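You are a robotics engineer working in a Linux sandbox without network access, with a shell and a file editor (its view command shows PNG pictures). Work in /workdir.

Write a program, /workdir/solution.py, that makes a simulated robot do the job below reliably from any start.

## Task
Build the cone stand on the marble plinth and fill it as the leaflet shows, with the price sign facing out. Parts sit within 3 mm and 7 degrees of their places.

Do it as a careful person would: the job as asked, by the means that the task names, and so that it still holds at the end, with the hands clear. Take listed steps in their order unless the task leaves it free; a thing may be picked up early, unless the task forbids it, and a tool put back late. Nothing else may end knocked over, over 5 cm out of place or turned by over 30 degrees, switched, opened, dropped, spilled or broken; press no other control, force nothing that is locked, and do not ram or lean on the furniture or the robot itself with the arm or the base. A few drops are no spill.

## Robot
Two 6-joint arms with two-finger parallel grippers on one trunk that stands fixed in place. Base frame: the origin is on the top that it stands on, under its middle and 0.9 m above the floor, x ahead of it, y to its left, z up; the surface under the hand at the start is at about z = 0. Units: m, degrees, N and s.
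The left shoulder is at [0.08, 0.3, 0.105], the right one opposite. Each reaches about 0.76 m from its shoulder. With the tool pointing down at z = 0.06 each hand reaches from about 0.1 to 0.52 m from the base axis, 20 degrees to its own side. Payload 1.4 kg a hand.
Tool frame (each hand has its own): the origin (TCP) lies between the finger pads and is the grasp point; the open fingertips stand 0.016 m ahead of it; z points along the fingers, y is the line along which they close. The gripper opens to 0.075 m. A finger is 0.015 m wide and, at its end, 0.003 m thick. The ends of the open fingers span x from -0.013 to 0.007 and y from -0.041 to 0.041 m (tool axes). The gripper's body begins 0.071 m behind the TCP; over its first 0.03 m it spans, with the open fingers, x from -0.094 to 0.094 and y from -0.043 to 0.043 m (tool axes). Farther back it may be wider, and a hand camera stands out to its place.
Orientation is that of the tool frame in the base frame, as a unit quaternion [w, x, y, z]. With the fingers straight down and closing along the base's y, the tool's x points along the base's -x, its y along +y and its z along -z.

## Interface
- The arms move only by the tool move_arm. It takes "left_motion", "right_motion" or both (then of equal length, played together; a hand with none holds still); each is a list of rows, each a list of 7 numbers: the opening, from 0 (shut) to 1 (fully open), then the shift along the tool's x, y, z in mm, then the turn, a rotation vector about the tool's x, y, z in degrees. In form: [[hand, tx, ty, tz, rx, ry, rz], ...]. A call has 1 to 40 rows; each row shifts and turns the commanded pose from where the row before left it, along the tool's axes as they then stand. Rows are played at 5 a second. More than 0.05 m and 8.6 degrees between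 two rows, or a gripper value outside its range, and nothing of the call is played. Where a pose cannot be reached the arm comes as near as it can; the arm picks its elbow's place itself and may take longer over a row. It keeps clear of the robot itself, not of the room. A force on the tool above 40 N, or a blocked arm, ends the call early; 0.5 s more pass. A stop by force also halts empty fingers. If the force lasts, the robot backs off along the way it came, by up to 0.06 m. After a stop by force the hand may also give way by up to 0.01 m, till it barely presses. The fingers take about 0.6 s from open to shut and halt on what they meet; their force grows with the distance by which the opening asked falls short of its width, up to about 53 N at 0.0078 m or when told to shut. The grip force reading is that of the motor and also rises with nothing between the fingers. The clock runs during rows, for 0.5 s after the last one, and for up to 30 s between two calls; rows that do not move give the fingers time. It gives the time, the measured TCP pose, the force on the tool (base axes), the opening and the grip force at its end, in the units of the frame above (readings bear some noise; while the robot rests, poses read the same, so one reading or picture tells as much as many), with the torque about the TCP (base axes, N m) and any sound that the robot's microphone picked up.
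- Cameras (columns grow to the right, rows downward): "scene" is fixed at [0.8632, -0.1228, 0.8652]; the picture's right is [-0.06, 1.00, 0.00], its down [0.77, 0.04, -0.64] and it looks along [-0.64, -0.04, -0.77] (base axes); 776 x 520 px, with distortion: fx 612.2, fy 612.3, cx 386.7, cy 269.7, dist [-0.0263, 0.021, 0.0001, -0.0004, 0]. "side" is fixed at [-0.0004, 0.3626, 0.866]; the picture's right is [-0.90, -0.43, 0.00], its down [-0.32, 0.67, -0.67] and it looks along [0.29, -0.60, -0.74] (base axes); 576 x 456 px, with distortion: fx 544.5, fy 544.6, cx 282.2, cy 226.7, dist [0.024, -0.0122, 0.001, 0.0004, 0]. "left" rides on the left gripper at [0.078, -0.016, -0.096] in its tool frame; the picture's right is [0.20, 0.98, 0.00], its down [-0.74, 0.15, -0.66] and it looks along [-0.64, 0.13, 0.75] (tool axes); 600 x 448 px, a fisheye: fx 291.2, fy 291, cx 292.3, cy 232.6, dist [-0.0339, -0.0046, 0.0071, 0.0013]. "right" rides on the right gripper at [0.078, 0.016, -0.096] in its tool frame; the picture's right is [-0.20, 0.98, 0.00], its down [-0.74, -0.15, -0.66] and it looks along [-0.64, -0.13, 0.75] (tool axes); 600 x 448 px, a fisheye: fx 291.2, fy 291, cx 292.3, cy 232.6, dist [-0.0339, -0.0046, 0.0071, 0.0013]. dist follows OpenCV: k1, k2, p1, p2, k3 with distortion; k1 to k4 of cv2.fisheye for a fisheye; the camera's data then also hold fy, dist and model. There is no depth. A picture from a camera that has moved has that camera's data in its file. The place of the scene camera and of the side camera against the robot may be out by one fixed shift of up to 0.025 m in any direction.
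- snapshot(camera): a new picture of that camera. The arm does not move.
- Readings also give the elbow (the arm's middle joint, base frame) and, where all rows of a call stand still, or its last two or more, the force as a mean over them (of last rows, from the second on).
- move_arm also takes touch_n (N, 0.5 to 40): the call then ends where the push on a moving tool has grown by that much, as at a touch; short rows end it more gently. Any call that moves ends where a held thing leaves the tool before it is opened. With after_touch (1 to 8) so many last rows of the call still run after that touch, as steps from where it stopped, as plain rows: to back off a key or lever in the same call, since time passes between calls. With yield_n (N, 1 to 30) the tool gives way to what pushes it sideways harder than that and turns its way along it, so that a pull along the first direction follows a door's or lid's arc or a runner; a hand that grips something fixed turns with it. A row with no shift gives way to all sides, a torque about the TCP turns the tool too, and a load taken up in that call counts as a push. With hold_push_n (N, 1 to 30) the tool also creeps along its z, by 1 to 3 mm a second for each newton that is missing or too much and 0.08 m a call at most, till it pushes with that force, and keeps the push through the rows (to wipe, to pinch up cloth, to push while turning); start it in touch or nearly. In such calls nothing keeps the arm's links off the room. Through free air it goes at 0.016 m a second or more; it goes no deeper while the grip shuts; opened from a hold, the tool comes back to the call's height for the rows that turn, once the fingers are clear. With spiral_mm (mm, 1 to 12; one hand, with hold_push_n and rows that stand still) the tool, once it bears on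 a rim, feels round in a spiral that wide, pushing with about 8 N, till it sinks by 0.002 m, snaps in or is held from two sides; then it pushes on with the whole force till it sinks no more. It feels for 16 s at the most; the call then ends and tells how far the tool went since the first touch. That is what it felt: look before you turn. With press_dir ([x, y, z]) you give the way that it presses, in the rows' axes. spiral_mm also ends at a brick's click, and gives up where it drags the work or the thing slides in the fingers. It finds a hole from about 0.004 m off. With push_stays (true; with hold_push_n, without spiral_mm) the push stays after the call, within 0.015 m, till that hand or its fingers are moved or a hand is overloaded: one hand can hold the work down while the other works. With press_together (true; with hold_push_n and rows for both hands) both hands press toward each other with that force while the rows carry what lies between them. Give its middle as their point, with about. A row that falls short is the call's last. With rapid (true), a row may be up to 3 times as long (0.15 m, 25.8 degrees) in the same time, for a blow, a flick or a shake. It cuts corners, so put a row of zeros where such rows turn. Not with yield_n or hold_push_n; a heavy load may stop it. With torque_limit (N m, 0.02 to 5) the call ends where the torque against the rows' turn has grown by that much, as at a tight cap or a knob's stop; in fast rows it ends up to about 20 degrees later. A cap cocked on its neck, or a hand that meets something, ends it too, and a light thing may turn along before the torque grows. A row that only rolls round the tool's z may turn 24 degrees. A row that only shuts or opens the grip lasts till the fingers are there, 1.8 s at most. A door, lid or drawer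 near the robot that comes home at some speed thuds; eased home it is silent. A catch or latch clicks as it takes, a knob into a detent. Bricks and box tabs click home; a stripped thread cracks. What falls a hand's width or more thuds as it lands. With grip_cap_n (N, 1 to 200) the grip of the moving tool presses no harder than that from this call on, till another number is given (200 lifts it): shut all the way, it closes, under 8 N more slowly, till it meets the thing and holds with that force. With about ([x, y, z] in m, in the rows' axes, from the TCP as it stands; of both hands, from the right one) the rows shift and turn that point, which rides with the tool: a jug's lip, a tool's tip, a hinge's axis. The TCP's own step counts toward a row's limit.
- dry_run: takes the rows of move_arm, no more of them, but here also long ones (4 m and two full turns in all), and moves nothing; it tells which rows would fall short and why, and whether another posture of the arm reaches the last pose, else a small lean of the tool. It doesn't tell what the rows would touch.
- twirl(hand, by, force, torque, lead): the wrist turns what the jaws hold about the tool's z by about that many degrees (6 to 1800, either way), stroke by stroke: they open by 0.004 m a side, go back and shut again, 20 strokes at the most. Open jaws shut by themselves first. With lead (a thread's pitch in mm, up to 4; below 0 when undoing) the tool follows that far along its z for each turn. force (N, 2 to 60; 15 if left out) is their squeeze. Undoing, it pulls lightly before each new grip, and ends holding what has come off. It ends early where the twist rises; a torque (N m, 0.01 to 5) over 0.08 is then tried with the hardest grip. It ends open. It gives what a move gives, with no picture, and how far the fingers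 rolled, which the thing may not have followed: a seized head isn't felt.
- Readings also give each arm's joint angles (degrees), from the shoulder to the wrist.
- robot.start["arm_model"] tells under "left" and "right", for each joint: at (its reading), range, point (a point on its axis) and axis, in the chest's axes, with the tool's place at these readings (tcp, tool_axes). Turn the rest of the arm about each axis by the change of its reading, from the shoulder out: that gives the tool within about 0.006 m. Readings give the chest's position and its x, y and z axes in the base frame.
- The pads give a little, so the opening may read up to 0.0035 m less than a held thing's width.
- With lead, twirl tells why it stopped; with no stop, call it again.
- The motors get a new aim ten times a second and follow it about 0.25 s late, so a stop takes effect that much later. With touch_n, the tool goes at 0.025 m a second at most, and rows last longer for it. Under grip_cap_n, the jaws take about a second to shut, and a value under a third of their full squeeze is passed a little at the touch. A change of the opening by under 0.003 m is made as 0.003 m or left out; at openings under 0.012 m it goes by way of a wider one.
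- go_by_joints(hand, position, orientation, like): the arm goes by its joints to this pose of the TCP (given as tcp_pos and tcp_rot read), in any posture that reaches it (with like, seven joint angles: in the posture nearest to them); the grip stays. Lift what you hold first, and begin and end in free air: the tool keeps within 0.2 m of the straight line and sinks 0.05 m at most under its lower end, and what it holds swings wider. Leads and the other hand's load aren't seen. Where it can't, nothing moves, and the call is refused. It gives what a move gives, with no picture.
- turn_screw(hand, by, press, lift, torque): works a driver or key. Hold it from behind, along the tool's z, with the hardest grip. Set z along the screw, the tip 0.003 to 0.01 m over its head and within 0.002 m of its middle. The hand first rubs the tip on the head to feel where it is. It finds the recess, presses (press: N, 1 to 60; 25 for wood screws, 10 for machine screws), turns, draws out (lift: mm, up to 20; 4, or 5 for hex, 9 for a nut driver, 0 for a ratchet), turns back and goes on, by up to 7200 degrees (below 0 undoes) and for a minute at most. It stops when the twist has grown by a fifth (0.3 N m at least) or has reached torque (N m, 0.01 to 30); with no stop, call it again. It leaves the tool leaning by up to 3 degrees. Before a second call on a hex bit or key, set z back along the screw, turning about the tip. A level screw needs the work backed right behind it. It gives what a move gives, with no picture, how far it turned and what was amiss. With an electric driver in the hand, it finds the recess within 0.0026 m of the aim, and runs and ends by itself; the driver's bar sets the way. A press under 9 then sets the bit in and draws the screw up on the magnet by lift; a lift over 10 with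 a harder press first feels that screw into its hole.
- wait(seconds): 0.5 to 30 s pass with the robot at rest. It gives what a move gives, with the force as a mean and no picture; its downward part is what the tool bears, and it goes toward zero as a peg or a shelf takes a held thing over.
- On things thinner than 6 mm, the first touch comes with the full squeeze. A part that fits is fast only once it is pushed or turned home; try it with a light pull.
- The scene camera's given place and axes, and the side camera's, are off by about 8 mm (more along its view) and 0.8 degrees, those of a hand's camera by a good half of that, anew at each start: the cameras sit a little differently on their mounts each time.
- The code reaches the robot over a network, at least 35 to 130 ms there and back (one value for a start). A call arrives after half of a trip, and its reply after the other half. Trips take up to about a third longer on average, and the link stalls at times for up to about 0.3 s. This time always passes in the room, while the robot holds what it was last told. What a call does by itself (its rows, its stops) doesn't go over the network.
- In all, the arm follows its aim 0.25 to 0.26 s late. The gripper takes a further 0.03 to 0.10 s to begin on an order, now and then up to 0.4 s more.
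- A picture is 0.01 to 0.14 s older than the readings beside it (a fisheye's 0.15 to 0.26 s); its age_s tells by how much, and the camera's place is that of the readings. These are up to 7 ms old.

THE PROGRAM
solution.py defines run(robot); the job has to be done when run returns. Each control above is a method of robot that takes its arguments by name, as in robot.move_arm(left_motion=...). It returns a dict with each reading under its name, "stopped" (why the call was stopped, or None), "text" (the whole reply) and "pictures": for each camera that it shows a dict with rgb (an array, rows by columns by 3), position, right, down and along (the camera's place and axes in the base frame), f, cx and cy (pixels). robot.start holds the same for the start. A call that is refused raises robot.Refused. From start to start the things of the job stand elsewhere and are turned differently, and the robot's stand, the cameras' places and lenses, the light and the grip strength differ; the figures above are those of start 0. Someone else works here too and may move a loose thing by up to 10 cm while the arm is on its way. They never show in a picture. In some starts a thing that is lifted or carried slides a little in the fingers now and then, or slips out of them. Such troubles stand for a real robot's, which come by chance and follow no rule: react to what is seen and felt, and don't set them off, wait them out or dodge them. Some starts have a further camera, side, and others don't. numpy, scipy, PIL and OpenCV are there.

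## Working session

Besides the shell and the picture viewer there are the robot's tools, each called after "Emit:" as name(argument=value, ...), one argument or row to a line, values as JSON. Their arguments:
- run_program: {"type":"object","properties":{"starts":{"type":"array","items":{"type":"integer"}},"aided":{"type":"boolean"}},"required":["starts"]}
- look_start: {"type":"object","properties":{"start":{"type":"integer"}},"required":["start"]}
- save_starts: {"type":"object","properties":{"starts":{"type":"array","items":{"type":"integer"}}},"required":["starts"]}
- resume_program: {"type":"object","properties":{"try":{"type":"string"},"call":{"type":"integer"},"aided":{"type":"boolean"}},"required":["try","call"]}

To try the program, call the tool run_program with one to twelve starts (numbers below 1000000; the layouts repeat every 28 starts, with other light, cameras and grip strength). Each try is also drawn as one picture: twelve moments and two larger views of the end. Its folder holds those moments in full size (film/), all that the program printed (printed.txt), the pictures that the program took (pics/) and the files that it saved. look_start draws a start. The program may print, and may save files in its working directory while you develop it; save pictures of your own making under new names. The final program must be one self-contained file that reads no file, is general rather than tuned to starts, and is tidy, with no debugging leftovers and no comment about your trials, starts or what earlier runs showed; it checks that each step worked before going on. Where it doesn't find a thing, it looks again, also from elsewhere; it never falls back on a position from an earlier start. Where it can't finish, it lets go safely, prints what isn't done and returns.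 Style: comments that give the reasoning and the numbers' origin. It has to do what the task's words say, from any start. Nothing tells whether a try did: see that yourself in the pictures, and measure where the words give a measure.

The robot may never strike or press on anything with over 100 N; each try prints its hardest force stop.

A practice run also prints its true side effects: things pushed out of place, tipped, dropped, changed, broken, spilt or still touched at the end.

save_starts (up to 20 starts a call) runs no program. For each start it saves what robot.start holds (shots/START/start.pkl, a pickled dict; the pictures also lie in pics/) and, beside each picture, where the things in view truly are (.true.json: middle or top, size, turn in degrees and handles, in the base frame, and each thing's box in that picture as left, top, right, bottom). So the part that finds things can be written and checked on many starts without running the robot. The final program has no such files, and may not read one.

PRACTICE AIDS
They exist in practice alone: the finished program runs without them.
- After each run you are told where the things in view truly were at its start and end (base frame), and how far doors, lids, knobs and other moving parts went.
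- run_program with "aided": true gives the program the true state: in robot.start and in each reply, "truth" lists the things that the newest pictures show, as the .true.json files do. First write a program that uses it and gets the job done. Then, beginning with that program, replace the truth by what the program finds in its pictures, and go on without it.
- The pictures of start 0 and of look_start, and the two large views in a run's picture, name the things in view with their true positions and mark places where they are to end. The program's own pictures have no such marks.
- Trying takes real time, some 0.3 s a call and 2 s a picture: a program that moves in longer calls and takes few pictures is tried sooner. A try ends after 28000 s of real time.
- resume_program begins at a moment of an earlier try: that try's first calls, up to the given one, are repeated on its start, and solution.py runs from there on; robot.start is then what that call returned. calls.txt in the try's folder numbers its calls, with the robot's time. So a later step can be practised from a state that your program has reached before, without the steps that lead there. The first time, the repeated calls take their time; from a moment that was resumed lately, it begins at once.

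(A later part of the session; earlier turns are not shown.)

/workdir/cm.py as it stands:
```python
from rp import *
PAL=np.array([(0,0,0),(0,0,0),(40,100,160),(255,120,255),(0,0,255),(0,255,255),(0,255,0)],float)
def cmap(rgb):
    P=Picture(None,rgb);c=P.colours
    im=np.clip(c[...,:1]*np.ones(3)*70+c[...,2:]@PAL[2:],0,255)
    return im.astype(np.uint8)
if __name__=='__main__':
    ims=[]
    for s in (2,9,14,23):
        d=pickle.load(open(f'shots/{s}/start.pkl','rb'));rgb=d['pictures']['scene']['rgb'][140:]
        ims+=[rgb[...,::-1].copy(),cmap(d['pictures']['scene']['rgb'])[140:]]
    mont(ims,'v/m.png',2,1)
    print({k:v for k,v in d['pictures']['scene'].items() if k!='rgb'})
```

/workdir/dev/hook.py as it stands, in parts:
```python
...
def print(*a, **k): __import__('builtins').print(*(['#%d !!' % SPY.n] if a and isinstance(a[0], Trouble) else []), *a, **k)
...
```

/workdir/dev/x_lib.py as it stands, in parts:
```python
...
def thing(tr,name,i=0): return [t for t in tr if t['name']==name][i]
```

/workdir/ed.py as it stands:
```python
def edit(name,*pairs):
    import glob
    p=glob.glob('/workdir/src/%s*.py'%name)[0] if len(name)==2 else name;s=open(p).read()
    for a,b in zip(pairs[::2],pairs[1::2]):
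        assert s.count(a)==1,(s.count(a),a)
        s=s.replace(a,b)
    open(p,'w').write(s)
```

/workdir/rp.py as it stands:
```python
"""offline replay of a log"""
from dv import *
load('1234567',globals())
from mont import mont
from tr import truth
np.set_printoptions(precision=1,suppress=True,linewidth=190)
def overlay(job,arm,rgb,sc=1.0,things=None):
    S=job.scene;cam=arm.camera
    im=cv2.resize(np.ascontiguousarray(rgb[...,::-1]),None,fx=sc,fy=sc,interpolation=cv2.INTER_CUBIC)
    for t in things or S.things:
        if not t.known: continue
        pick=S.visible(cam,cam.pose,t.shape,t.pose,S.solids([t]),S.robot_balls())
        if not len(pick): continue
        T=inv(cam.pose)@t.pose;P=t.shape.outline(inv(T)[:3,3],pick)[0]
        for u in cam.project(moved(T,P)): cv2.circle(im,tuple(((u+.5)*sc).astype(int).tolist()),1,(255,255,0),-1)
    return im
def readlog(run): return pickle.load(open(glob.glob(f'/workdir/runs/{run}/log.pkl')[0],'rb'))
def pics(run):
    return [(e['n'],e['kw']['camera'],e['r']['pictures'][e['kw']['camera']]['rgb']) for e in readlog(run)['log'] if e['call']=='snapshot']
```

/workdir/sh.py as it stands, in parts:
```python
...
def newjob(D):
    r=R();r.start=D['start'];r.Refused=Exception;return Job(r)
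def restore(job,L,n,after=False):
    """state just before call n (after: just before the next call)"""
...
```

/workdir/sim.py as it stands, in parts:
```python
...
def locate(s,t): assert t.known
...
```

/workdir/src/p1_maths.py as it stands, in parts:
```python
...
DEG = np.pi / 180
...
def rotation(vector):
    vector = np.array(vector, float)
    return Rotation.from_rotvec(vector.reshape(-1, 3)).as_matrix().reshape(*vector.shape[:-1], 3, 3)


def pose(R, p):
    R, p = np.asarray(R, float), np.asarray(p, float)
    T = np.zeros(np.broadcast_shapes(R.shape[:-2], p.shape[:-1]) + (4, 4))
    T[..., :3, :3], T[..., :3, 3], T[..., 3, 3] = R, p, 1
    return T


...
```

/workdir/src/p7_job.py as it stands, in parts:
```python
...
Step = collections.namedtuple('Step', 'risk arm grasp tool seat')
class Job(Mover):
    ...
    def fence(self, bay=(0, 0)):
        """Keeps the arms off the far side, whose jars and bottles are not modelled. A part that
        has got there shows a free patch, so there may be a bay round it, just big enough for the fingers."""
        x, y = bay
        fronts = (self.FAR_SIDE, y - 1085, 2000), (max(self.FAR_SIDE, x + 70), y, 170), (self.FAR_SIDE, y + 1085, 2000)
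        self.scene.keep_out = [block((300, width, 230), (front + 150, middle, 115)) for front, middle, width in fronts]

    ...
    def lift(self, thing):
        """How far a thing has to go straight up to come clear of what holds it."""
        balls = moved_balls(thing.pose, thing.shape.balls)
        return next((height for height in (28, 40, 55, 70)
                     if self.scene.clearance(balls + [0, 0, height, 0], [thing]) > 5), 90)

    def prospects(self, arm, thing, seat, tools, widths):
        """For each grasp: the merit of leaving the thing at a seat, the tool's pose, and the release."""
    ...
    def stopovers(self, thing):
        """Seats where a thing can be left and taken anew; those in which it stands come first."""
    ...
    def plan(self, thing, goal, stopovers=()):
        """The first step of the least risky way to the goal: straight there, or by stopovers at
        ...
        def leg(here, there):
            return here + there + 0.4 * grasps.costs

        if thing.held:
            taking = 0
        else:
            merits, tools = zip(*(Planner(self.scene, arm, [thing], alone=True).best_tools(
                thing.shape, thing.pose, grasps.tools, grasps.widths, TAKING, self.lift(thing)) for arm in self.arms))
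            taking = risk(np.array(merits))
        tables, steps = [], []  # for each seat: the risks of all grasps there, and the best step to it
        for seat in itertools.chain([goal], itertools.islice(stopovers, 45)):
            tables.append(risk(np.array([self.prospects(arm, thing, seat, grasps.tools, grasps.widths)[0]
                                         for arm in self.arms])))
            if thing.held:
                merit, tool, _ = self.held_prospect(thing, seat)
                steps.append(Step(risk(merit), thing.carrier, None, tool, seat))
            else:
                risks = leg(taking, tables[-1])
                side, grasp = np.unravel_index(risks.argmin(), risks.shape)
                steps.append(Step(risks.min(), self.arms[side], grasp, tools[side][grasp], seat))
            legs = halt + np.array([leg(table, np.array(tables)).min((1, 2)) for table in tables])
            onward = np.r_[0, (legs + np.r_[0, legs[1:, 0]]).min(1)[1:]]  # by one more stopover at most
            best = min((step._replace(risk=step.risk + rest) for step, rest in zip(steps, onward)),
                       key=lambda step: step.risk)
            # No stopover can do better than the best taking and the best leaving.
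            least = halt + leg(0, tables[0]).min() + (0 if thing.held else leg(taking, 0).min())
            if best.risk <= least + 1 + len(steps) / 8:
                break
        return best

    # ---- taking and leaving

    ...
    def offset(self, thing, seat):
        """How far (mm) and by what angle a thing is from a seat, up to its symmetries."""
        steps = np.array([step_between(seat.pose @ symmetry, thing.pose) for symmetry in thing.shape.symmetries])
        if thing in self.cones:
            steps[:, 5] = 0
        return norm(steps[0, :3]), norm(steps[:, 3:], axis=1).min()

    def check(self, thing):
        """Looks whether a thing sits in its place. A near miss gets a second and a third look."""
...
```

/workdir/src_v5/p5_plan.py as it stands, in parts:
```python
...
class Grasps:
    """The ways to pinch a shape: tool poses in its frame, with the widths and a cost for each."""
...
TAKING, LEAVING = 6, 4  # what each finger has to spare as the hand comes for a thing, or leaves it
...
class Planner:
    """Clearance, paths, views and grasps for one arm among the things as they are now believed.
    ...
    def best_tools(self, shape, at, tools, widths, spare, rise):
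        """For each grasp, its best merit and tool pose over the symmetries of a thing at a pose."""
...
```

View /workdir/v/m.png

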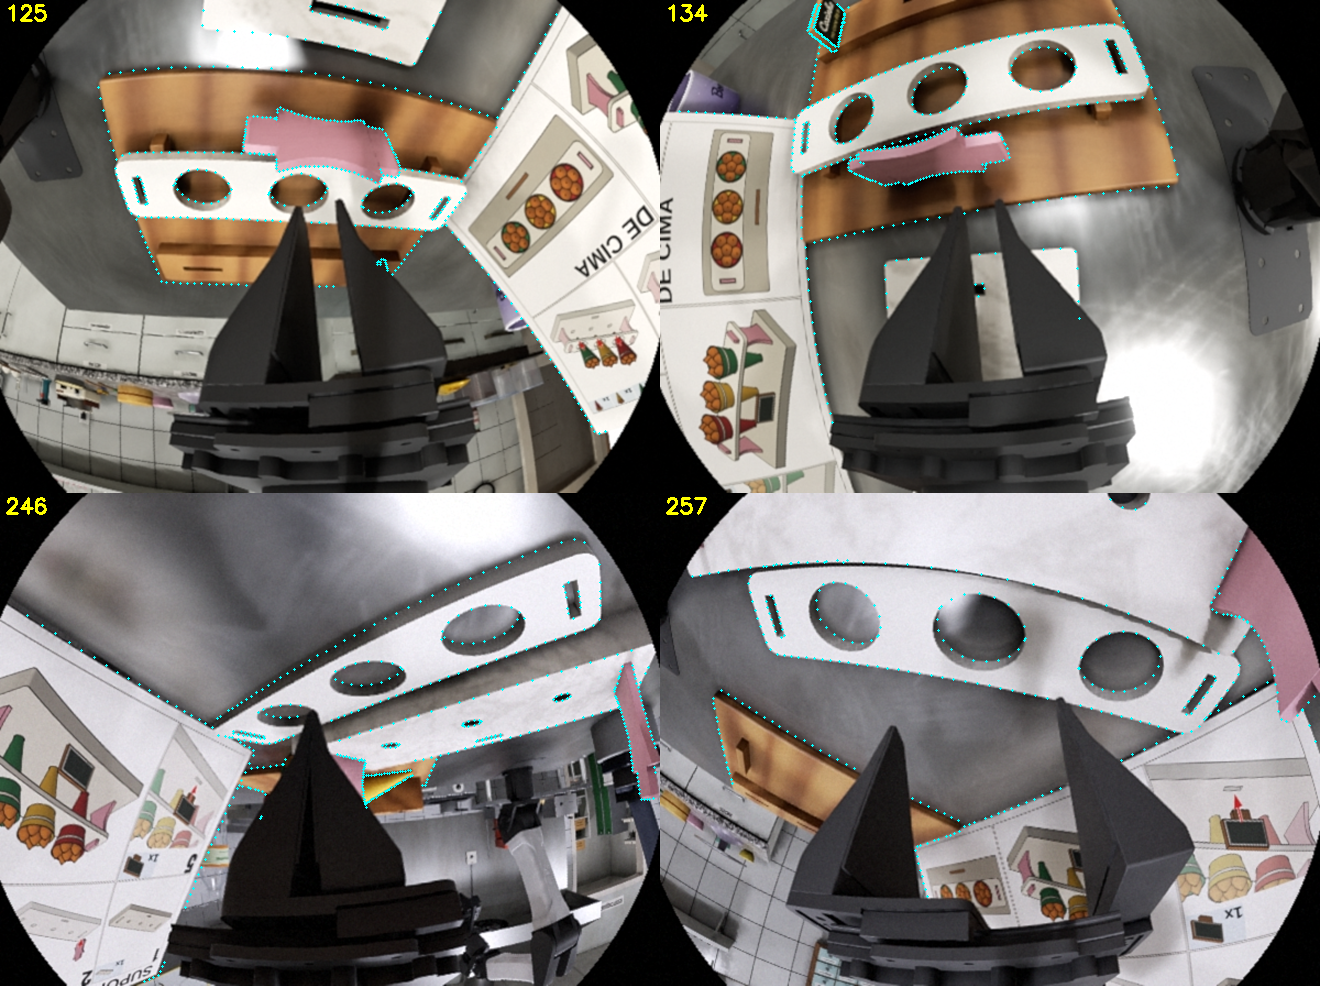

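```bash
cd /workdir; export OMP_NUM_THREADS=1 OPENBLAS_NUM_THREADS=1; cp -r src src_v6; cat > e1.py <<'E'
from ed import edit
edit('p5','''        """A family is (point, closing axis, angles of the fingers from straight down, cost)."""''',
'''        """A family is (point, closing axis, angles of the fingers about that axis, cost). The angles
        count from straight down or, for fingers that close along z, from -y."""''',
'''                y, z = way * closing, rotation(angle * DEG * closing) @ -Z
''','''                y, z = way * closing, rotation(angle * DEG * closing) @ -(Y if closing[2] else Z)
''',
'''    """Cheapest are the grasps that hold firmly and that the hand's own camera sees well."""''',
'''    """Cheapest are the grasps that hold firmly and that the hand's own camera sees well. The dear
    ones serve for a part that has fallen, and lies against something or leans on it."""''',
'''    upright.grasps = Grasps(upright, [(24 * Z, Y, fan, 0), (36 * Z, X, fan, 1), (-3 * Z, X, (-90, 90), 4)])
    shelf.grasps = Grasps(shelf, [(x * X, Y, fan[2:-2], abs(x) / 15) for x in (-34, 0, 34)])
''','''    upright.grasps = Grasps(upright, [(24 * Z, Y, fan, 0), (36 * Z, X, fan, 1), (-3 * Z, X, (-90, 90), 4),
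                                      (16 * X + 19 * Z, Y, (45, 75, 105), 5), (16 * X - 24 * Z, Y, (75, 105, 135), 6),
                                      (-37 * Z, X, (-120, -90, 90, 120), 6)])
    shelf.grasps = Grasps(shelf, [(x * X, Y, fan[2:-2], abs(x) / 15) for x in (-34, 0, 34)]
                          + [(34 * X, X, (-15, 0, 15), 6), (25 * Y, Y, (-15, 0, 15), 8),  # fingers in its holes
                             (34 * X + 19 * Y, Z, (-30, 0, 30), 10)])
''')
edit('p7','''            if thing in self.uprights:
                nearest = min(self.end_slots, key=lambda slot: self.offset(thing, slot))
                if self.offset(thing, nearest)[0] < 20:
                    self.goals[thing] = nearest
''','',
'''    def next_part(self):
''','''    def next_upright(self):
        """Either upright may go into either slot, so they take the less risky way round. That may
        mean moving one over, if it stands in the only slot that the other can be brought to."""
        risks = {}
        for upright in self.uprights:
            if not upright.is_sure:
                self.locate(upright)
            for slot in self.end_slots:
                there = self.offset(upright, slot)[0] < 20
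                risks[upright, slot] = 0 if there else 3 + min(self.plan(upright, slot, self.stopovers(upright)).risk, 40)
        ways = [list(zip(self.uprights, slots)) for slots in itertools.permutations(self.end_slots)]
        self.goals.update(min(ways, key=lambda pairs: sum(risks[pair] for pair in pairs)))
        waiting = [upright for upright in self.uprights if upright not in self.done or risks[upright, self.goals[upright]]]
        return min(waiting, key=lambda upright: (all(risks[upright, slot] for slot in self.end_slots),
                                                 risks[upright, self.goals[upright]] + self.failures[upright]))

    def next_part(self):
''',
'''        uprights = [upright for upright in self.uprights if upright not in self.done]
        if uprights:  # either may go into either slot
            taken = [self.goals[upright] for upright in self.uprights if upright in self.done]
            for upright in uprights:
                if not upright.is_sure and self.check(upright):
                    return self.next_part()
            pairs = [(upright, slot) for upright in uprights for slot in self.end_slots if slot not in taken]
            upright, self.goals[upright] = min(pairs, key=lambda pair: self.plan(*pair).risk + self.failures[pair[0]])
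            return upright
''','''        if not self.done >= set(self.uprights):
            return self.next_upright()
''')
E
python e1.py; cat > t35.py <<'E'
from sh import *
for run,n,name in (('015_start253',125,'first upright'),('015_start262',246,'shelf'),('015_start275',69,None),('015_start275',147,None)):
    D=readlog(run);L=D['log'];t0=time.time();job=newjob(D);S=job.scene;job.fence();print('init %.0fs'%(time.time()-t0),[len(p.shape.grasps.tools) for p in job.goals])
    restore(job,L,n,True);names={t.name:t for t in S.things};job.done={names[k] for k in L[n]['done']}
    for u,i in zip(job.uprights,L[n].get('slots',(0,1))): job.goals[u]=job.end_slots[i]
    t0=time.time();t=names[name] if name else job.next_upright();G=t.shape.grasps
    st=job.plan(t,job.goals[t],job.stopovers(t));print(run,t.name,job.goals[t].pose[:3,3],'%.1f'%st.risk,st.arm.side,st.seat is job.goals[t],G.tools[st.grasp][:3,3],G.tools[st.grasp][:3,1],G.widths[st.grasp],st.tool[:3,2],'%.0fs'%(time.time()-t0))
for p in (job.uprights[0],job.shelf):
    G=p.shape.grasps
    for T,w,c in zip(G.tools,G.widths,G.costs):
        if c>=5+0.5*0 and T[:3,1].sum()>0 and (p is job.shelf and w<50 or p is not job.shelf and (abs(T[0,3])>14 and T[1,1]>.9 or T[2,3]<-20)): print(p.name,T[:3,3],T[:3,1],T[:3,2],w,c)
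E
python t35.py
```

```text
init 12s [344, 344, 218, 212, 212, 212, 474]
015_start253 first upright [ 291.7 -266.6   52.5] inf right True [-2.9  0.  23.2] [0. 1. 0.] 6.0 [-0.3  0.   1. ] 3s
init 11s [344, 344, 218, 212, 212, 212, 474]
015_start262 shelf [ 254.6 -126.2   82.2] 5.7 right True [34.   0.  12.5] [1. 0. 0.] 28.0 [ 0. -0. -1.] 0s
init 10s [344, 344, 218, 212, 212, 212, 474]
015_start275 first upright [318.4  68.6  52.4] 0.6 left True [ 0.   2.6 37.5] [1. 0. 0.] 28.0 [ 0.  -0.9 -0.5] 7s
init 10s [344, 344, 218, 212, 212, 212, 474]
015_start275 first upright [92.6 25.6 52.3] 3.1 right True [-13.    0.   31.5] [0. 1. 0.] 6.0 [-0.2  0.8 -0.5] 4s
first upright [-14.5   0.   20.1] [0. 1. 0.] [1.  0.  0.3] 6.0 6.0
first upright [-17.4   0.   19.3] [0. 1. 0.] [1.  0.  0.3] 6.0 7.5
first upright [-15.   0.  24.] [0. 1. 0.] [ 1.  0. -0.] 6.0 6.0
first upright [-18.   0.  24.] [0. 1. 0.] [ 1.  0. -0.] 6.0 7.5
first upright [-14.5   0.   27.9] [0. 1. 0.] [ 1.   0.  -0.3] 6.0 6.0
first upright [-17.4   0.   28.7] [0. 1. 0.] [ 1.   0.  -0.3] 6.0 7.5
first upright [-15.6   0.   33. ] [0. 1. 0.] [ 0.9  0.  -0.5] 6.0 7.5
first upright [15.6  0.  33. ] [0. 1. 0.] [-0.9  0.  -0.5] 6.0 7.5
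first upright [14.5  0.  27.9] [0. 1. 0.] [-1.   0.  -0.3] 6.0 6.0
first upright [17.4  0.  28.7] [0. 1. 0.] [-1.   0.  -0.3] 6.0 7.5
first upright [15.  0. 24.] [0. 1. 0.] [-1.  0. -0.] 6.0 6.0
first upright [18.  0. 24.] [0. 1. 0.] [-1.  0. -0.] 6.0 7.5
first upright [14.5  0.  20.1] [0. 1. 0.] [-1.   0.   0.3] 6.0 6.0
first upright [17.4  0.  19.3] [0. 1. 0.] [-1.   0.   0.3] 6.0 7.5
first upright [18.1  0.  21.1] [0. 1. 0.] [-0.7  0.  -0.7] 6.0 5.0
first upright [22.4  0.  25.4] [0. 1. 0.] [-0.7  0.  -0.7] 6.0 8.0
first upright [24.8  0.  27.8] [0. 1. 0.] [-0.7  0.  -0.7] 6.0 9.75
first upright [26.6  0.  29.6] [0. 1. 0.] [-0.7  0.  -0.7] 6.0 11.0
first upright [28.7  0.  31.7] [0. 1. 0.] [-0.7  0.  -0.7] 6.0 12.5
first upright [18.9  0.  19.8] [0. 1. 0.] [-1.   0.  -0.3] 6.0 5.0
first upright [24.7  0.  21.3] [0. 1. 0.] [-1.   0.  -0.3] 6.0 8.0
first upright [28.1  0.  22.2] [0. 1. 0.] [-1.   0.  -0.3] 6.0 9.75
first upright [30.5  0.  22.9] [0. 1. 0.] [-1.   0.  -0.3] 6.0 11.0
first upright [33.4  0.  23.7] [0. 1. 0.] [-1.   0.  -0.3] 6.0 12.5
first upright [18.9  0.  18.2] [0. 1. 0.] [-1.   0.   0.3] 6.0 5.0
first upright [24.7  0.  16.7] [0. 1. 0.] [-1.   0.   0.3] 6.0 8.0
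first upright [28.1  0.  15.8] [0. 1. 0.] [-1.   0.   0.3] 6.0 9.75
first upright [30.5  0.  15.1] [0. 1. 0.] [-1.   0.   0.3] 6.0 11.0
first upright [33.4  0.  14.3] [0. 1. 0.] [-1.   0.   0.3] 6.0 12.5
first upright [ 18.9   0.  -23.2] [0. 1. 0.] [-1.   0.  -0.3] 5.0 6.0
first upright [ 24.7   0.  -21.7] [0. 1. 0.] [-1.   0.  -0.3] 5.0 9.0
first upright [ 28.1   0.  -20.8] [0. 1. 0.] [-1.   0.  -0.3] 5.0 10.75
first upright [ 30.5   0.  -20.1] [0. 1. 0.] [-1.   0.  -0.3] 5.0 12.0
first upright [ 33.4   0.  -19.3] [0. 1. 0.] [-1.   0.  -0.3] 5.0 13.5
first upright [ 18.9   0.  -24.8] [0. 1. 0.] [-1.   0.   0.3] 5.0 6.0
first upright [ 24.7   0.  -26.3] [0. 1. 0.] [-1.   0.   0.3] 5.0 9.0
first upright [ 28.1   0.  -27.2] [0. 1. 0.] [-1.   0.   0.3] 5.0 10.75
first upright [ 30.5   0.  -27.9] [0. 1. 0.] [-1.   0.   0.3] 5.0 12.0
first upright [ 33.4   0.  -28.7] [0. 1. 0.] [-1.   0.   0.3] 5.0 13.5
first upright [ 18.1   0.  -26.1] [0. 1. 0.] [-0.7  0.   0.7] 5.0 6.0
first upright [ 22.4   0.  -30.4] [0. 1. 0.] [-0.7  0.   0.7] 5.0 9.0
first upright [ 24.8   0.  -32.8] [0. 1. 0.] [-0.7  0.   0.7] 5.0 10.75
first upright [ 26.6   0.  -34.6] [0. 1. 0.] [-0.7  0.   0.7] 5.0 12.0
first upright [ 28.7   0.  -36.7] [0. 1. 0.] [-0.7  0.   0.7] 5.0 13.5
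first upright [ -0.    7.8 -41.5] [1. 0. 0.] [ 0.  -0.9  0.5] 40.0 9.0
first upright [ -0.   10.8 -43.2] [1. 0. 0.] [ 0.  -0.9  0.5] 40.0 10.75
first upright [ -0.   13.  -44.5] [1. 0. 0.] [ 0.  -0.9  0.5] 40.0 12.0
first upright [ -0.   9. -37.] [1. 0. 0.] [ 0. -1. -0.] 40.0 9.0
first upright [ -0.   12.5 -37. ] [1. 0. 0.] [ 0. -1. -0.] 40.0 10.75
first upright [ -0.  15. -37.] [1. 0. 0.] [ 0. -1. -0.] 40.0 12.0
shelf [34.  0.  9.] [1. 0. 0.] [ 0.  0. -1.] 28.0 9.0
shelf [34.   0.  12.5] [1. 0. 0.] [ 0.  0. -1.] 28.0 10.75
shelf [-0.8 25.   2.9] [0. 1. 0.] [ 0.3  0.  -1. ] 7.0 8.0
shelf [-2.3 25.   8.7] [0. 1. 0.] [ 0.3  0.  -1. ] 7.0 11.0
shelf [-3.2 25.  12.1] [0. 1. 0.] [ 0.3  0.  -1. ] 7.0 12.75
shelf [-3.9 25.  14.5] [0. 1. 0.] [ 0.3  0.  -1. ] 7.0 14.0
shelf [-4.7 25.  17.4] [0. 1. 0.] [ 0.3  0.  -1. ] 7.0 15.5
shelf [ 0. 25.  3.] [0. 1. 0.] [ 0.  0. -1.] 7.0 8.0
shelf [ 0. 25.  9.] [0. 1. 0.] [ 0.  0. -1.] 7.0 11.0
shelf [ 0.  25.  12.5] [0. 1. 0.] [ 0.  0. -1.] 7.0 12.75
shelf [ 0. 25. 15.] [0. 1. 0.] [ 0.  0. -1.] 7.0 14.0
shelf [ 0.8 25.   2.9] [0. 1. 0.] [-0.3  0.  -1. ] 7.0 8.0
shelf [ 2.3 25.   8.7] [0. 1. 0.] [-0.3  0.  -1. ] 7.0 11.0
shelf [ 3.2 25.  12.1] [0. 1. 0.] [-0.3  0.  -1. ] 7.0 12.75
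shelf [ 3.9 25.  14.5] [0. 1. 0.] [-0.3  0.  -1. ] 7.0 14.0
shelf [35.5 21.6  0. ] [0. 0. 1.] [-0.5 -0.9  0. ] 7.0 10.0
shelf [38.5 26.8  0. ] [0. 0. 1.] [-0.5 -0.9  0. ] 7.0 13.0
shelf [40.2 29.8  0. ] [0. 0. 1.] [-0.5 -0.9  0. ] 7.0 14.75
shelf [41.5 32.   0. ] [0. 0. 1.] [-0.5 -0.9  0. ] 7.0 16.0
shelf [43.  34.6  0. ] [0. 0. 1.] [-0.5 -0.9  0. ] 7.0 17.5
shelf [34. 22.  0.] [0. 0. 1.] [ 0. -1.  0.] 7.0 10.0
shelf [34. 28.  0.] [0. 0. 1.] [ 0. -1.  0.] 7.0 13.0
shelf [34.  31.5  0. ] [0. 0. 1.] [ 0. -1.  0.] 7.0 14.75
shelf [34. 34.  0.] [0. 0. 1.] [ 0. -1.  0.] 7.0 16.0
shelf [34. 37.  0.] [0. 0. 1.] [ 0. -1.  0.] 7.0 17.5
shelf [32.5 21.6  0. ] [0. 0. 1.] [ 0.5 -0.9  0. ] 7.0 10.0
shelf [29.5 26.8  0. ] [0. 0. 1.] [ 0.5 -0.9  0. ] 7.0 13.0
shelf [27.8 29.8  0. ] [0. 0. 1.] [ 0.5 -0.9  0. ] 7.0 14.75
shelf [26.5 32.   0. ] [0. 0. 1.] [ 0.5 -0.9  0. ] 7.0 16.0
shelf [25.  34.6  0. ] [0. 0. 1.] [ 0.5 -0.9  0. ] 7.0 17.5
```

```bash
cd /workdir; export OMP_NUM_THREADS=1 OPENBLAS_NUM_THREADS=1; cat > t32.py <<'E'
from sh import *
D=readlog('015_start253');L=D['log'];job=newjob(D);S=job.scene;job.fence()
for n in (125,):
  restore(job,L,n,True);t=job.uprights[0];G=t.shape.grasps;print(t.pose.round(2).tolist(),job.lift(t))
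  for arm in job.arms:
    m,T=Planner(S,arm,[t],alone=True).best_tools(t.shape,t.pose,G.tools,G.widths,TAKING,job.lift(t))
    print(arm.side,'take',np.isfinite(m).sum(),(m>0).sum(),m.max())
    m2=[job.prospects(arm,t,s,G.tools,G.widths)[0] for s in job.end_slots+t.seats[:2]]
    for g in np.flatnonzero(np.isfinite(m)): print(G.tools[g][:3,3],G.tools[g][:3,1],G.tools[g][:3,2],T[g][:3,2],'%.1f'%m[g],np.array(m2)[:,g])
E
python t32.py
```

```text
[[0.0, 0.07, -1.0, 288.31], [0.01, 1.0, 0.07, -340.95], [1.0, -0.01, 0.0, 38.36], [0.0, 0.0, 0.0, 1.0]] 28
right take 30 30 9.932402881881178
[-2.9  0.  23.2] [-0. -1. -0.] [1.  0.  0.3] [-0.3  0.  -1. ] 7.1 [-inf -inf -inf -inf]
[-8.7  0.  21.7] [-0. -1. -0.] [1.  0.  0.3] [-0.3  0.  -1. ] 5.7 [-inf -inf -inf -inf]
[-12.1   0.   20.8] [-0. -1. -0.] [1.  0.  0.3] [-0.3  0.  -1. ] 4.9 [-inf -inf -inf -inf]
[-14.5   0.   20.1] [-0. -1. -0.] [1.  0.  0.3] [-0.3  0.  -1. ] 4.3 [-inf -inf -inf -inf]
[-17.4   0.   19.3] [-0. -1. -0.] [1.  0.  0.3] [-0.3  0.  -1. ] 3.7 [-inf -inf -inf -inf]
[-3.  0. 24.] [-0. -1. -0.] [ 1.  0. -0.] [-0. -0. -1.] 1.1 [-inf -inf -inf -inf]
[-9.  0. 24.] [-0. -1. -0.] [ 1.  0. -0.] [-0. -0. -1.] 2.9 [-inf -inf -inf -inf]
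[-12.5   0.   24. ] [-0. -1. -0.] [ 1.  0. -0.] [-0. -0. -1.] 4.0 [-inf -inf -inf -inf]
[-15.   0.  24.] [-0. -1. -0.] [ 1.  0. -0.] [-0. -0. -1.] 4.4 [-inf -inf -inf -inf]
[-18.   0.  24.] [-0. -1. -0.] [ 1.  0. -0.] [-0. -0. -1.] 5.0 [-inf -inf -inf -inf]
[ 3.  0. 24.] [0. 1. 0.] [-1.  0. -0.] [-0. -0. -1.] 1.1 [-inf -inf -inf -inf]
[ 9.  0. 24.] [0. 1. 0.] [-1.  0. -0.] [-0. -0. -1.] 2.9 [-inf -inf -inf -inf]
[12.5  0.  24. ] [0. 1. 0.] [-1.  0. -0.] [-0. -0. -1.] 4.0 [-inf -inf -inf -inf]
[15.  0. 24.] [0. 1. 0.] [-1.  0. -0.] [-0. -0. -1.] 4.4 [-inf -inf -inf -inf]
[18.  0. 24.] [0. 1. 0.] [-1.  0. -0.] [-0. -0. -1.] 5.0 [-inf -inf -inf -inf]
[ 2.9  0.  23.2] [0. 1. 0.] [-1.   0.   0.3] [-0.3  0.  -1. ] 7.1 [-inf -inf -inf -inf]
[ 8.7  0.  21.7] [0. 1. 0.] [-1.   0.   0.3] [-0.3  0.  -1. ] 5.7 [-inf -inf -inf -inf]
[12.1  0.  20.8] [0. 1. 0.] [-1.   0.   0.3] [-0.3  0.  -1. ] 4.9 [-inf -inf -inf -inf]
[14.5  0.  20.1] [0. 1. 0.] [-1.   0.   0.3] [-0.3  0.  -1. ] 4.3 [-inf -inf -inf -inf]
[17.4  0.  19.3] [0. 1. 0.] [-1.   0.   0.3] [-0.3  0.  -1. ] 3.7 [-inf -inf -inf -inf]
[18.9  0.  18.2] [0. 1. 0.] [-1.   0.   0.3] [-0.3  0.  -1. ] 3.3 [-inf -inf -inf -inf]
[24.7  0.  16.7] [0. 1. 0.] [-1.   0.   0.3] [-0.3  0.  -1. ] 1.9 [-inf -inf -inf -inf]
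[28.1  0.  15.8] [0. 1. 0.] [-1.   0.   0.3] [-0.3  0.  -1. ] 1.1 [-inf -inf -inf -inf]
[30.5  0.  15.1] [0. 1. 0.] [-1.   0.   0.3] [-0.3  0.  -1. ] 0.5 [-inf -inf -inf -inf]
[ 18.9   0.  -23.2] [0. 1. 0.] [-1.   0.  -0.3] [ 0.3 -0.  -1. ] 9.9 [-inf -inf -inf -inf]
[ 24.7   0.  -21.7] [0. 1. 0.] [-1.   0.  -0.3] [ 0.3 -0.  -1. ] 9.9 [-inf -inf -inf -inf]
[ 28.1   0.  -20.8] [0. 1. 0.] [-1.   0.  -0.3] [ 0.3 -0.  -1. ] 9.9 [-inf -inf -inf -inf]
[ 30.5   0.  -20.1] [0. 1. 0.] [-1.   0.  -0.3] [ 0.3 -0.  -1. ] 9.9 [-inf -inf -inf -inf]
[ 33.4   0.  -19.3] [0. 1. 0.] [-1.   0.  -0.3] [ 0.3 -0.  -1. ] 9.9 [-inf -inf -inf -inf]
[ 18.9   0.  -24.8] [0. 1. 0.] [-1.   0.   0.3] [-0.3  0.  -1. ] 0.3 [-inf -inf -inf -inf]
left take 0 0 -inf
```

```bash
cd /workdir; export OMP_NUM_THREADS=1 OPENBLAS_NUM_THREADS=1; cat > e1.py <<'E'
from ed import edit
edit('p7','''            return here + there + 0.4 * grasps.costs

''','''            return here + there + 0.4 * grasps.costs

        def step_to(seat, leaving):
            risks = leg(taking, leaving)
            side, grasp = np.unravel_index(risks.argmin(), risks.shape)
            return Step(risks.min(), self.arms[side], grasp, tools[side][grasp], seat)

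''','''                risks = leg(taking, tables[-1])
                side, grasp = np.unravel_index(risks.argmin(), risks.shape)
                steps.append(Step(risks.min(), self.arms[side], grasp, tools[side][grasp], seat))
''','''                steps.append(step_to(seat, tables[-1]))
''','''                break
        return best
''','''                break
        # With no way in sight, a thing can still be taken, to be put down in the open as it hangs.
        return best if thing.held else min(best, step_to(goal, 30), key=lambda step: step.risk)
''')
E
python e1.py; (nohup python sim.py 28 84 > v/s0.txt 2>&1 &  nohup python sim.py 84 140 > v/s1.txt 2>&1 &) ; sleep 570; cat v/s0.txt v/s1.txt | cut -c1-330
```

```text
 28  0 ok    9.0 [ 265. -119.]  fiR0 seR0 shR0 yeL0 reL9 grR4 prR0 16s
 29  1 ok    3.5 [ 283. -149.]  seR0 fiR0 shR0 yeL1 reR3>bare reR0 grR1 prR0 24s
 30  2 ok    3.2 [270.  27.]  fiR0 seL1 shR0 yeL0 reL0 grL0 prR3>pa prL0 20s
 31  3 ok   13.2 [ 274. -114.]  seR0 fiR1 shR0 yeL0 reL3>bare reL1 !!no good grasp brings the green cone on grL13 prR4>pa prR1 24s
 32  4 ok    8.3 [ 264. -202.]  fiR0 seR0 shR0 yeR4>bare yeL1 reR4>bare reL0 grR2 prR8 25s
 33  5 ok    6.7 [ 211. -150.]  seR0 fiR2 shR0 yeL7>bare yeR0 reL1 grR6>bare grR2 prR1 33s
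 34  6 ok    3.6 [ 269. -114.]  seR0 fiR0 shR0 yeL0 reR0 grL0 prR4>pa prR1 16s
 35  7 ok    5.4 [231.  47.]  seL1 fiR2 shR0 yeL2 reL1 grL4 prR5>pa prR2 23s
 36  8 ok    6.6 [253.  62.]  fiR0 seL1 shR0 yeL0 reL2 grL4>bare grR0 prR7>pa prL4 34s
 37  9 ok    4.3 [270. -95.]  seR0 fiR0 shR0 yeL0 reL0 grL0 prR4>pa prR1 19s
 38 10 ok    5.6 [ 248. -112.]  seR0 fiR0 shR0 yeL1 reL0 grL6>bare grL1 prR4>pa prR1 23s
 39 11 ok    3.6 [ 216. -120.]  seR0 fiR4 shR0 yeL1 reL0 grL0 prR0 15s
 40 12 ok    4.3 [241. -59.]  fiR0 seR0 shR0 yeL1 reL4 grL3>bare grL0 prR1 21s
 41 13 ok    6.7 [ 271. -113.]  fiR0 seR0 shR0 yeL1 reL7>bare reR0 grL3>bare grL1 prR2 30s
 42 14 ok    3.8 [ 216. -107.]  seR0 fiR4 shR0 yeL3 reL4>bare reR0 grL0 prR0 19s
 43 15 FAIL 30.0 [ 170. -130.]  fiR0 seR30>bare !!no good grasp brings the second upright on seR30>bare !!no good grasp brings the second upright on seR30>bare !!no good grasp brings the second upright on seR30>bare !!no good grasp brings the second upright on seR30>bare !!no good grasp brings the second upright on seR30>bare !!
 44 16 ok    4.7 [263.  10.]  fiR0 seL1 shR0 yeL1 reL5>bare reL0 grL0 prR0 22s
 45 17 ok    4.8 [ 317. -141.]  fiR0 seR0 shR0 yeL5 reR0 grR0 prR0 17s
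 46 18 ok    9.4 [183. -22.]  seR0 fiR0 shR0 yeL4>bare yeR0 reL3 grR2 prR9>pa prR6 22s
 47 19 ok   13.2 [ 356. -200.]  fiR0 seR0 shR0 !!no good grasp brings the yellow cone on reL5>bare reR0 grR5>bare grR0 yeR13>bare yeR0 prR0 27s
 48 20 ok    5.1 [ 269. -136.]  fiR0 seR2 shR0 yeR0 reR5 grL5>bare grR0 prR4>pa prR1 20s
 49 21 ok    5.1 [338. 160.]  fiR0 seL2 shL0 yeL0 reL5>bare reL0 grL0 prR5>pa prL2 23s
 50 22 ok    4.2 [203. -48.]  fiR0 seR1 shR0 yeL0 reL4>bare reL0 grL1 prR4>pa prR1 18s
 51 23 ok    5.2 [219.  35.]  seL1 fiR1 shR0 yeL5 reL5>bare reL0 grL2 prR0 22s
 52 24 ok    4.2 [ 298. -150.]  fiR0 seR0 shR0 yeR2 reL4>bare reR1 grL0 prR4>pa prR1 20s
 84  0 ok   11.4 [217. -78.] pl[-48.  41.] seR0 fiR0 shR0 yeL0 !!no good grasp brings the red cone on grL5>bare grR0 reL11>bare reR0 prR10 33s
 85  1 ok    4.7 [ 206. -122.] pl[-77.  27.] fiR0 seR1 shR0 yeL2 reR5>bare reL1 grR4>bare grR1 prR4>pa prR1 27s
 86  2 ok    3.1 [281. 117.] pl[11. 90.] fiR0 seL1 shR0 yeL0 reL0 grL0 prR3>pa prL0 25s
 87  3 ok    7.8 [225. -96.] pl[-49.  18.] fiR0 seR0 shR0 yeL0 reL3>bare reL1 grL8 prR3>pa prR0 23s
 88  4 ok    7.8 [ 204. -129.] pl[-60.  73.] fiR0 seR0 shR0 yeL1 reL4>bare reL1 grR2 prR8>pa prR5 22s
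 89  5 ok   10.5 [ 155. -109.] pl[-56.  41.] seR0 fiR0 shR0 yeL5>bare yeL1 reL2 grL8>bare grR3 prR10>co prL7 46s
 90  6 ok    3.6 [229. -59.] pl[-40.  55.] seR0 fiR0 shR0 yeL0 reR0 grL0 prR4>pa prR1 17s
 91  7 ok    3.9 [181.   5.] pl[-50. -42.] seL1 fiR2 shR0 yeL2 reL1 grL3>bare grR0 prR4>pa prR1 27s
 92  8 ok    9.3 [188.  36.] pl[-65. -26.] fiR0 fiL6 seL1 shR1 yeL0 reL0 grL4>bare grL0 prR9>pa prR6 38s
 93  9 ok    3.6 [236. -48.] pl[-34.  47.] seR0 fiR0 shR0 yeL0 reL1 grL1 prR4>pa prR1 16s
 94 10 ok   33.3 [ 178. -141.] pl[-70. -29.] seR0 fiR30>bare !!no good grasp brings the first upright on fiR18>bare fiR14>bare fiR33>bare fiL33>bare fiL9 shR0 yeL1 reL0 grL5>bare grL1 prR4>pa prR1 111s
 95 11 ok    2.8 [297. -68.] pl[81. 52.] seR0 fiR0 shR0 yeR0 reL3 grL1 prR0 14s
 96 12 ok   16.2 [190. -61.] pl[-51.  -2.] seR0 fiR6 shR1 yeL0 reL4 grL0 prR14>pa prR16>co prL7 21s
 97 13 ok   11.9 [224. -87.] pl[-47.  26.] fiR0 seR0 shR0 yeL1 reL7>bare reR0 grR4>bare grR1 prR12>co prL9 32s
 98 14 ok    3.9 [ 286. -119.] pl[ 70. -12.] seR0 fiR0 shR0 yeL3 reL4>bare reL1 grL0 prR0 19s
 99 15 ok    3.9 [ 232. -112.] pl[62. 18.] fiR0 seR2 shR0 yeL4 reR0 grL0 prR4>pa prR1 16s
100 16 ok    7.0 [204.  82.] pl[-59.  72.] seL1 fiR5 shR0 yeL3 !!no good grasp brings the red cone on grL0 reL7>bare reR0 prR0 23s
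101 17 ok    4.6 [ 263. -146.] pl[-54.  -5.] seR0 fiR0 shR0 yeL5 reR0 grR0 prR0 17s
102 18 ok    9.7 [161. -70.] pl[-22. -48.] seR0 fiR1 shR0 yeL3>bare yeR0 reL3 grL3 prR10>co prL6 17s
```

```bash
cd /workdir; for r in 258 267; do echo == $r; grep -v "look " runs/015_start$r/printed.txt | cut -c1-190 | grep -v "held gap\|inserted\|^left\|^right\|^   pl"; done
```

```text
== 258
#28 138s CALIBRATE
#72 339s plan first upright 0.0 right direct 0s
#72 339s PICK first upright right at [ 292.7 -548.3   54.8] grasp [-0.8  0.  26.9] y [0. 1. 0.] z [ 0.3  0.  -1. ] w 6.0 tool z [ 0.3 -0.  -1. ] lift 28
#85 363s plan first upright 0.0 right direct 0s
#85 363s PLACE first upright goal [ 382.5 -207.2   52.4] release 0
#86 367s DROP first upright [ 335.  -504.6   85.9]
#88 !! the first upright slipped out of the fingers
#94 392s plan first upright 13.1 right via 2s
#94 392s PICK first upright right at [ 438.3 -515.9   12.8] grasp [ 0.  14.5 32.1] y [1. 0. 0.] z [ 0.  -1.   0.3] w 28.0 tool z [ 0.  -0.1 -1. ] lift 28
#105 417s plan first upright 6.7 right via 2s
#105 417s PLACE first upright stopover [198.6 -15.4   3. ] release 1.5
#122 469s plan second upright 0.0 right direct 0s
#122 469s PICK second upright right at [ 208.4 -541.8   55. ] grasp [-0.8  0.  26.9] y [0. 1. 0.] z [ 0.3  0.  -1. ] w 6.0 tool z [ 0.3 -0.  -1. ] lift 28
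#133 488s plan second upright 0.0 right direct 0s
#133 488s PLACE second upright goal [ 386.2 -205.3   52.5] release 0
#156 536s sits second upright True [-0.4  0.  -0.2  0.5 -0.3  0.4]
#158 545s plan first upright 10.8 right via 1s
#158 545s PICK first upright right at [198.6 -15.1   3.2] grasp [ 0.  13.  43.5] y [1. 0. 0.] z [ 0.  -0.9 -0.5] w 28.0 tool z [-0.4  0.2 -0.9] lift 28
#171 !! the fingers did not close on the first upright
#173 578s plan first upright 15.0 right via 2s
#173 578s PICK first upright right at [175.8   2.    0.7] grasp [ 0.  13.  43.5] y [1. 0. 0.] z [ 0.  -0.9 -0.5] w 28.0 tool z [-0.5  0.  -0.9] lift 28
#184 599s plan first upright 7.4 right via 1s
#184 599s PLACE first upright stopover [ 299.4 -547.4   54.1] release 0
#207 641s WATCH
#245 723s plan first upright 2.3 right direct 0s
#245 723s PICK first upright right at [ 299.7 -548.3   55. ] grasp [ 0.   2.3 44.7] y [1. 0. 0.] z [ 0.  -0.3 -1. ] w 28.0 tool z [-0.  -0.3 -1. ] lift 28
#255 739s plan first upright 0.6 right direct 0s
#255 739s PLACE first upright goal [ 159.7 -167.2   52.4] release 0
#281 792s sits first upright True [-0.3 -0.  -0.8  0.2 -0.2  0.6]
#284 808s plan shelf 0.1 right direct 0s
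#284 808s PICK shelf right at [ 296.9 -426.8   28.4] grasp [-0.8  0.   2.9] y [0. 1. 0.] z [ 0.3  0.  -1. ] w 57.0 tool z [ 0.3 -0.  -1. ] lift 28
#296 829s plan shelf 0.0 right direct 0s
#296 829s PLACE shelf goal [ 273.3 -186.3   82.2] release 0
#297 838s DROP shelf [ 289.  -226.5  116.6]
#299 !! the shelf slipped out of the fingers
#311 904s plan shelf 2.5 right direct 0s
#311 904s PICK shelf right at [ 289.4 -293.6   10.2] grasp [ 0.   0.  12.5] y [0. 1. 0.] z [ 0.  0. -1.] w 57.0 tool z [-0.  -0.1 -1. ] lift 28
#327 934s plan shelf 0.3 right direct 0s
#327 934s PLACE shelf goal [ 273.3 -186.8   82.2] release 0
#357 981s sits shelf True [ 0.3  0.5  0.3 -0.1  0.1 -0.1]
#360 993s plan price sign 3.2 right via 1s
#360 993s PICK price sign right at [ 389.1 -554.1   36.8] grasp [-0.8  0.  17.9] y [0. 1. 0.] z [ 0.3  0.  -1. ] w 6.0 tool z [-0.  -0.3 -1. ] lift 28
#371 1011s plan price sign 3.2 right via 0s
#371 1011s PLACE price sign stopover [ 209.2 -542.1   36.1] release 0
#372 1017s DROP price sign [ 280.7 -553.8   85. ]
#374 !! the price sign slipped out of the fingers
#386 1069s plan price sign 6.2 right via 1s
#386 1069s PICK price sign right at [ 204.  -492.9   18.4] grasp [ 0.  13.  24.5] y [1. 0. 0.] z [ 0.  -0.9 -0.5] w 57.0 tool z [ 0.1  0.2 -1. ] lift 28
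#403 1097s plan price sign 3.1 right via 0s
#403 1097s PLACE price sign stopover [ 208.  -541.8   36.1] release 0
#407 1112s WATCH
#426 1149s WATCH
#444 1168s WATCH
#461 1186s WATCH
#485 1243s plan price sign 0.0 right direct 0s
#485 1243s PICK price sign right at [ 209.9 -544.4   36.8] grasp [ 0.   0.8 19.9] y [1. 0. 0.] z [ 0.  -0.3 -1. ] w 57.0 tool z [-0.  -0.3 -1. ] lift 28
#495 1260s plan price sign 0.2 right direct 0s
#495 1260s PLACE price sign goal [ 281.6 -133.3   34.4] release 0
#502 1288s WATCH
#517 !! the price sign or its seat is not where it should be
#517 1320s PLACE price sign stopover [ 294.6 -462.1   35.8] release 1.5
#541 1402s plan price sign 8.4 right via 1s
#541 1402s PICK price sign right at [ 278.1 -474.8   14. ] grasp [ 0.  14.5 20.9] y [1. 0. 0.] z [ 0.  -1.  -0.3] w 57.0 tool z [-0.2 -0.1 -1. ] lift 28
#552 1420s plan price sign 12.1 right via 4s
#552 1420s PLACE price sign stopover [336.9 175.5  72.2] release 0
#585 1511s plan price sign 0.3 left direct 0s
#585 1511s PICK price sign left at [336.1 178.1  72.2] grasp [ 1.5  0.  23.6] y [-0. -1. -0.] z [-0.5  0.  -0.9] w 5.0 tool z [ 0.1 -0.5 -0.9] lift 28
#596 1527s plan price sign 0.3 left direct 0s
#596 1527s PLACE price sign goal [ 281.6 -133.2   34.5] release 7
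#601 1543s WATCH
#629 1622s sits price sign True [-0.  -0.3 -0.6 -0.7 -0.5  0.8]
#629 1622s REVIEW
The stand is built and filled.
real 3239 s, cpu 184 s
== 267
#17 95s CALIBRATE
#64 317s plan second upright 0.0 right direct 0s
#64 317s PICK second upright right at [ 239.7 -535.    54.3] grasp [-0.8  0.  26.9] y [0. 1. 0.] z [ 0.3  0.  -1. ] w 6.0 tool z [ 0.3 -0.  -1. ] lift 28
#76 337s plan second upright 0.0 right direct 0s
#76 337s PLACE second upright goal [ 332.7 -130.5   52.3] release 0
   #78 TEXT ['stopped in row 10 (right hand): the held thing left the tool; the commanded pose is now the measured one']
#79 !! the second upright slipped out of the fingers
#86 380s plan second upright 14.6 right via 4s
#86 380s PICK second upright right at [ 402.3 -265.6    3.1] grasp [-0. 15. -3.] y [1. 0. 0.] z [ 0. -1. -0.] w 40.0 tool z [-0. -0. -1.] lift 28
#101 !! the fingers did not close on the second upright
#103 419s plan first upright 0.0 right direct 0s
#103 419s PICK first upright right at [ 331.6 -534.4   54.9] grasp [-0.8  0.  26.9] y [0. 1. 0.] z [ 0.3  0.  -1. ] w 6.0 tool z [ 0.3 -0.  -1. ] lift 28
#114 439s plan first upright 0.0 right direct 0s
#114 439s PLACE first upright goal [ 333.1 -129.4   52.4] release 0
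#115 444s DROP first upright [ 386.8 -437.5   92.5]
#141 493s sits first upright True [-0.  -0.  -0.   0.6  0.5 -0.1]
#144 509s plan second upright 21.4 right via 3s
#144 509s PICK second upright right at [ 402.3 -265.2    3.2] grasp [ -0. -15.  -3.] y [-1. -0. -0.] z [ 0.  1. -0.] w 40.0 tool z [-0. -0. -1.] lift 28
#159 !! the fingers did not close on the second upright
#161 544s plan second upright 28.8 right via 3s
#161 544s PICK second upright right at [ 402.  -262.2    3.5] grasp [-0. 15. -3.] y [1. 0. 0.] z [ 0. -1. -0.] w 40.0 tool z [-0. -0. -1.] lift 28
#174 !! the fingers did not close on the second upright
#177 579s plan second upright 42.6 right via 3s
#177 !! no good grasp brings the second upright on
#179 587s plan second upright 27.7 right via 3s
#179 587s PICK second upright right at [ 402.3 -261.8    3.2] grasp [ 0.  14.5 32.1] y [1. 0. 0.] z [ 0.  -1.   0.3] w 28.0 tool z [ 0.3  0.  -1. ] lift 28
#195 616s plan second upright 11.9 right via 4s
#195 616s PLACE second upright stopover [ 182.2 -217.4    3. ] release 1.5
#214 670s plan second upright 11.8 right via 1s
#214 670s PICK second upright right at [ 182.  -217.4    2.7] grasp [  0.  -13.   43.5] y [-1. -0. -0.] z [ 0.   0.9 -0.5] w 28.0 tool z [-0.5  0.2 -0.9] lift 28
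#226 690s plan second upright 7.1 right via 1s
#226 690s PLACE second upright stopover [ 243.5 -535.3   54.2] release 0
#249 745s plan second upright 1.9 right direct 0s
#249 745s PICK second upright right at [ 242.7 -534.6   54.9] grasp [ 0.  0. 27.] y [0. 1. 0.] z [ 0.  0. -1.] w 6.0 tool z [-0.  0. -1.] lift 28
#260 769s plan second upright 0.2 right direct 0s
#260 769s PLACE second upright goal [ 106.  -105.2   52.3] release 0
#280 812s WATCH
#302 876s sits second upright True [-0.1  0.  -0.5 -0.1 -0.1 -0.2]
#305 889s plan shelf 0.0 right direct 0s
#305 889s PICK shelf right at [ 323.4 -413.8   28.7] grasp [0. 0. 3.] y [0. 1. 0.] z [ 0.  0. -1.] w 57.0 tool z [ 0. -0. -1.] lift 28
#318 913s plan shelf 0.0 right direct 0s
#318 913s PLACE shelf goal [ 220.2 -117.5   82.1] release 0
#319 922s DROP shelf [ 288.5 -180.2  111.4]
#321 !! the shelf slipped out of the fingers
#332 978s plan shelf 5.1 right direct 0s
#332 978s PICK shelf right at [ 292.6 -189.2   17.4] grasp [ 4.7  0.  17.4] y [-0. -1. -0.] z [-0.3  0.  -1. ] w 57.0 tool z [ 0.3  0.4 -0.9] lift 28
#342 998s plan shelf 0.0 right direct 0s
#342 998s PLACE shelf goal [ 220.4 -117.4   82.1] release 0
#363 1037s WATCH
#388 1100s sits shelf True [ 0.3 -0.2  0.2 -0.2  0.   0.2]
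#390 1109s plan price sign 3.0 right direct 0s
#390 1109s PICK price sign right at [ 424.1 -534.5   36.5] grasp [-3.2  0.  33.1] y [-0. -1. -0.] z [ 0.3  0.  -1. ] w 5.0 tool z [ 0.  -0.3 -1. ] lift 28
#402 1131s plan price sign 0.4 right direct 0s
#402 1131s PLACE price sign goal [225.9 -63.7  34.4] release 0
#404 1144s DROP price sign [303.8 -53.9 118.1]
#406 !! the price sign slipped out of the fingers
#416 1195s plan price sign 24.0 left via 2s
#416 1195s PICK price sign left at [364.1 -19.2   2.2] grasp [ 0.  14.5 20.9] y [-1. -0. -0.] z [ 0.  -1.  -0.3] w 57.0 tool z [ 0.3 -0.  -1. ] lift 28
#435 1248s plan price sign 6.3 left via 2s
#435 1248s PLACE price sign stopover [323.4 182.6  72.2] release 0
#461 1305s plan price sign 5.3 right via 1s
#461 1305s PICK price sign right at [324.5 182.6  72. ] grasp [-2.1  0.  23.1] y [0. 1. 0.] z [ 0.7  0.  -0.7] w 6.0 tool z [ 0.7  0.2 -0.7] lift 28
#480 1353s plan price sign 5.2 right via 0s
#480 1353s PLACE price sign stopover [ 243.8 -534.3   36.2] release 0
#509 1435s plan price sign 0.2 right direct 0s
#509 1435s PICK price sign right at [ 243.2 -534.3   32.8] grasp [ 0.  0. 24.] y [0. 1. 0.] z [ 0.  0. -1.] w 6.0 tool z [-0. -0. -1.] lift 28
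#521 1454s plan price sign 0.2 right direct 0s
#521 1454s PLACE price sign goal [226.1 -63.8  34.4] release 0
   #522 TEXT ['stopped in row 15 (right hand): the held thing left the tool; the commanded pose is now the measured one']
#523 !! the price sign slipped out of the fingers
#562 1632s plan price sign 13.7 right via 1s
#562 1632s PICK price sign right at [ 359.3 -481.1    3.9] grasp [ 0.  12.7 29.7] y [-1. -0. -0.] z [ 0.  -0.7 -0.7] w 57.0 tool z [ 0.1 -0.3 -0.9] lift 40
#580 1678s plan price sign 7.5 right via 0s
#580 1678s PLACE price sign stopover [ 334.  -534.1   36.1] release 0
#586 1693s WATCH
#612 1734s WATCH
#615 !! the price sign or its seat is not where it should be
#615 1738s PLACE price sign stopover [ 302.3 -405.9   35.8] release 1.5
#635 1795s plan price sign 8.6 right via 0s
#635 1795s PICK price sign right at [ 281.1 -428.6   12.1] grasp [ 0.   4.5 24.8] y [1. 0. 0.] z [ 0.  -0.5 -0.9] w 57.0 tool z [-0.3 -0.4 -0.9] lift 28
#644 !! the right hand is held up: something is in its way
#646 1821s plan price sign 10.4 right via 1s
#646 1821s PICK price sign right at [ 281.4 -429.9   13.4] grasp [ 0.  13.  24.5] y [1. 0. 0.] z [ 0.  -0.9 -0.5] w 57.0 tool z [-0.2 -0.2 -1. ] lift 28
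#660 1840s plan price sign 8.0 right via 1s
#660 1840s PLACE price sign stopover [406.8 184.1  72.2] release 0
#689 1922s plan price sign 0.7 left direct 0s
#689 1922s PICK price sign left at [406.4 185.9  71.4] grasp [ 0.8  0.  17.9] y [-0. -1. -0.] z [-0.3  0.  -1. ] w 5.0 tool z [-0.  -0.3 -1. ] lift 28
#701 1942s plan price sign 0.3 left direct 0s
#701 1942s PLACE price sign goal [226.2 -62.5  34.4] release 7
#707 1956s WATCH
#737 1998s WATCH
#776 2078s sits price sign True [ 0.  -0.  -0.4 -0.3  0.2  0.9]
#776 2078s REVIEW
The stand is built and filled.
real 3876 s, cpu 245 s
```

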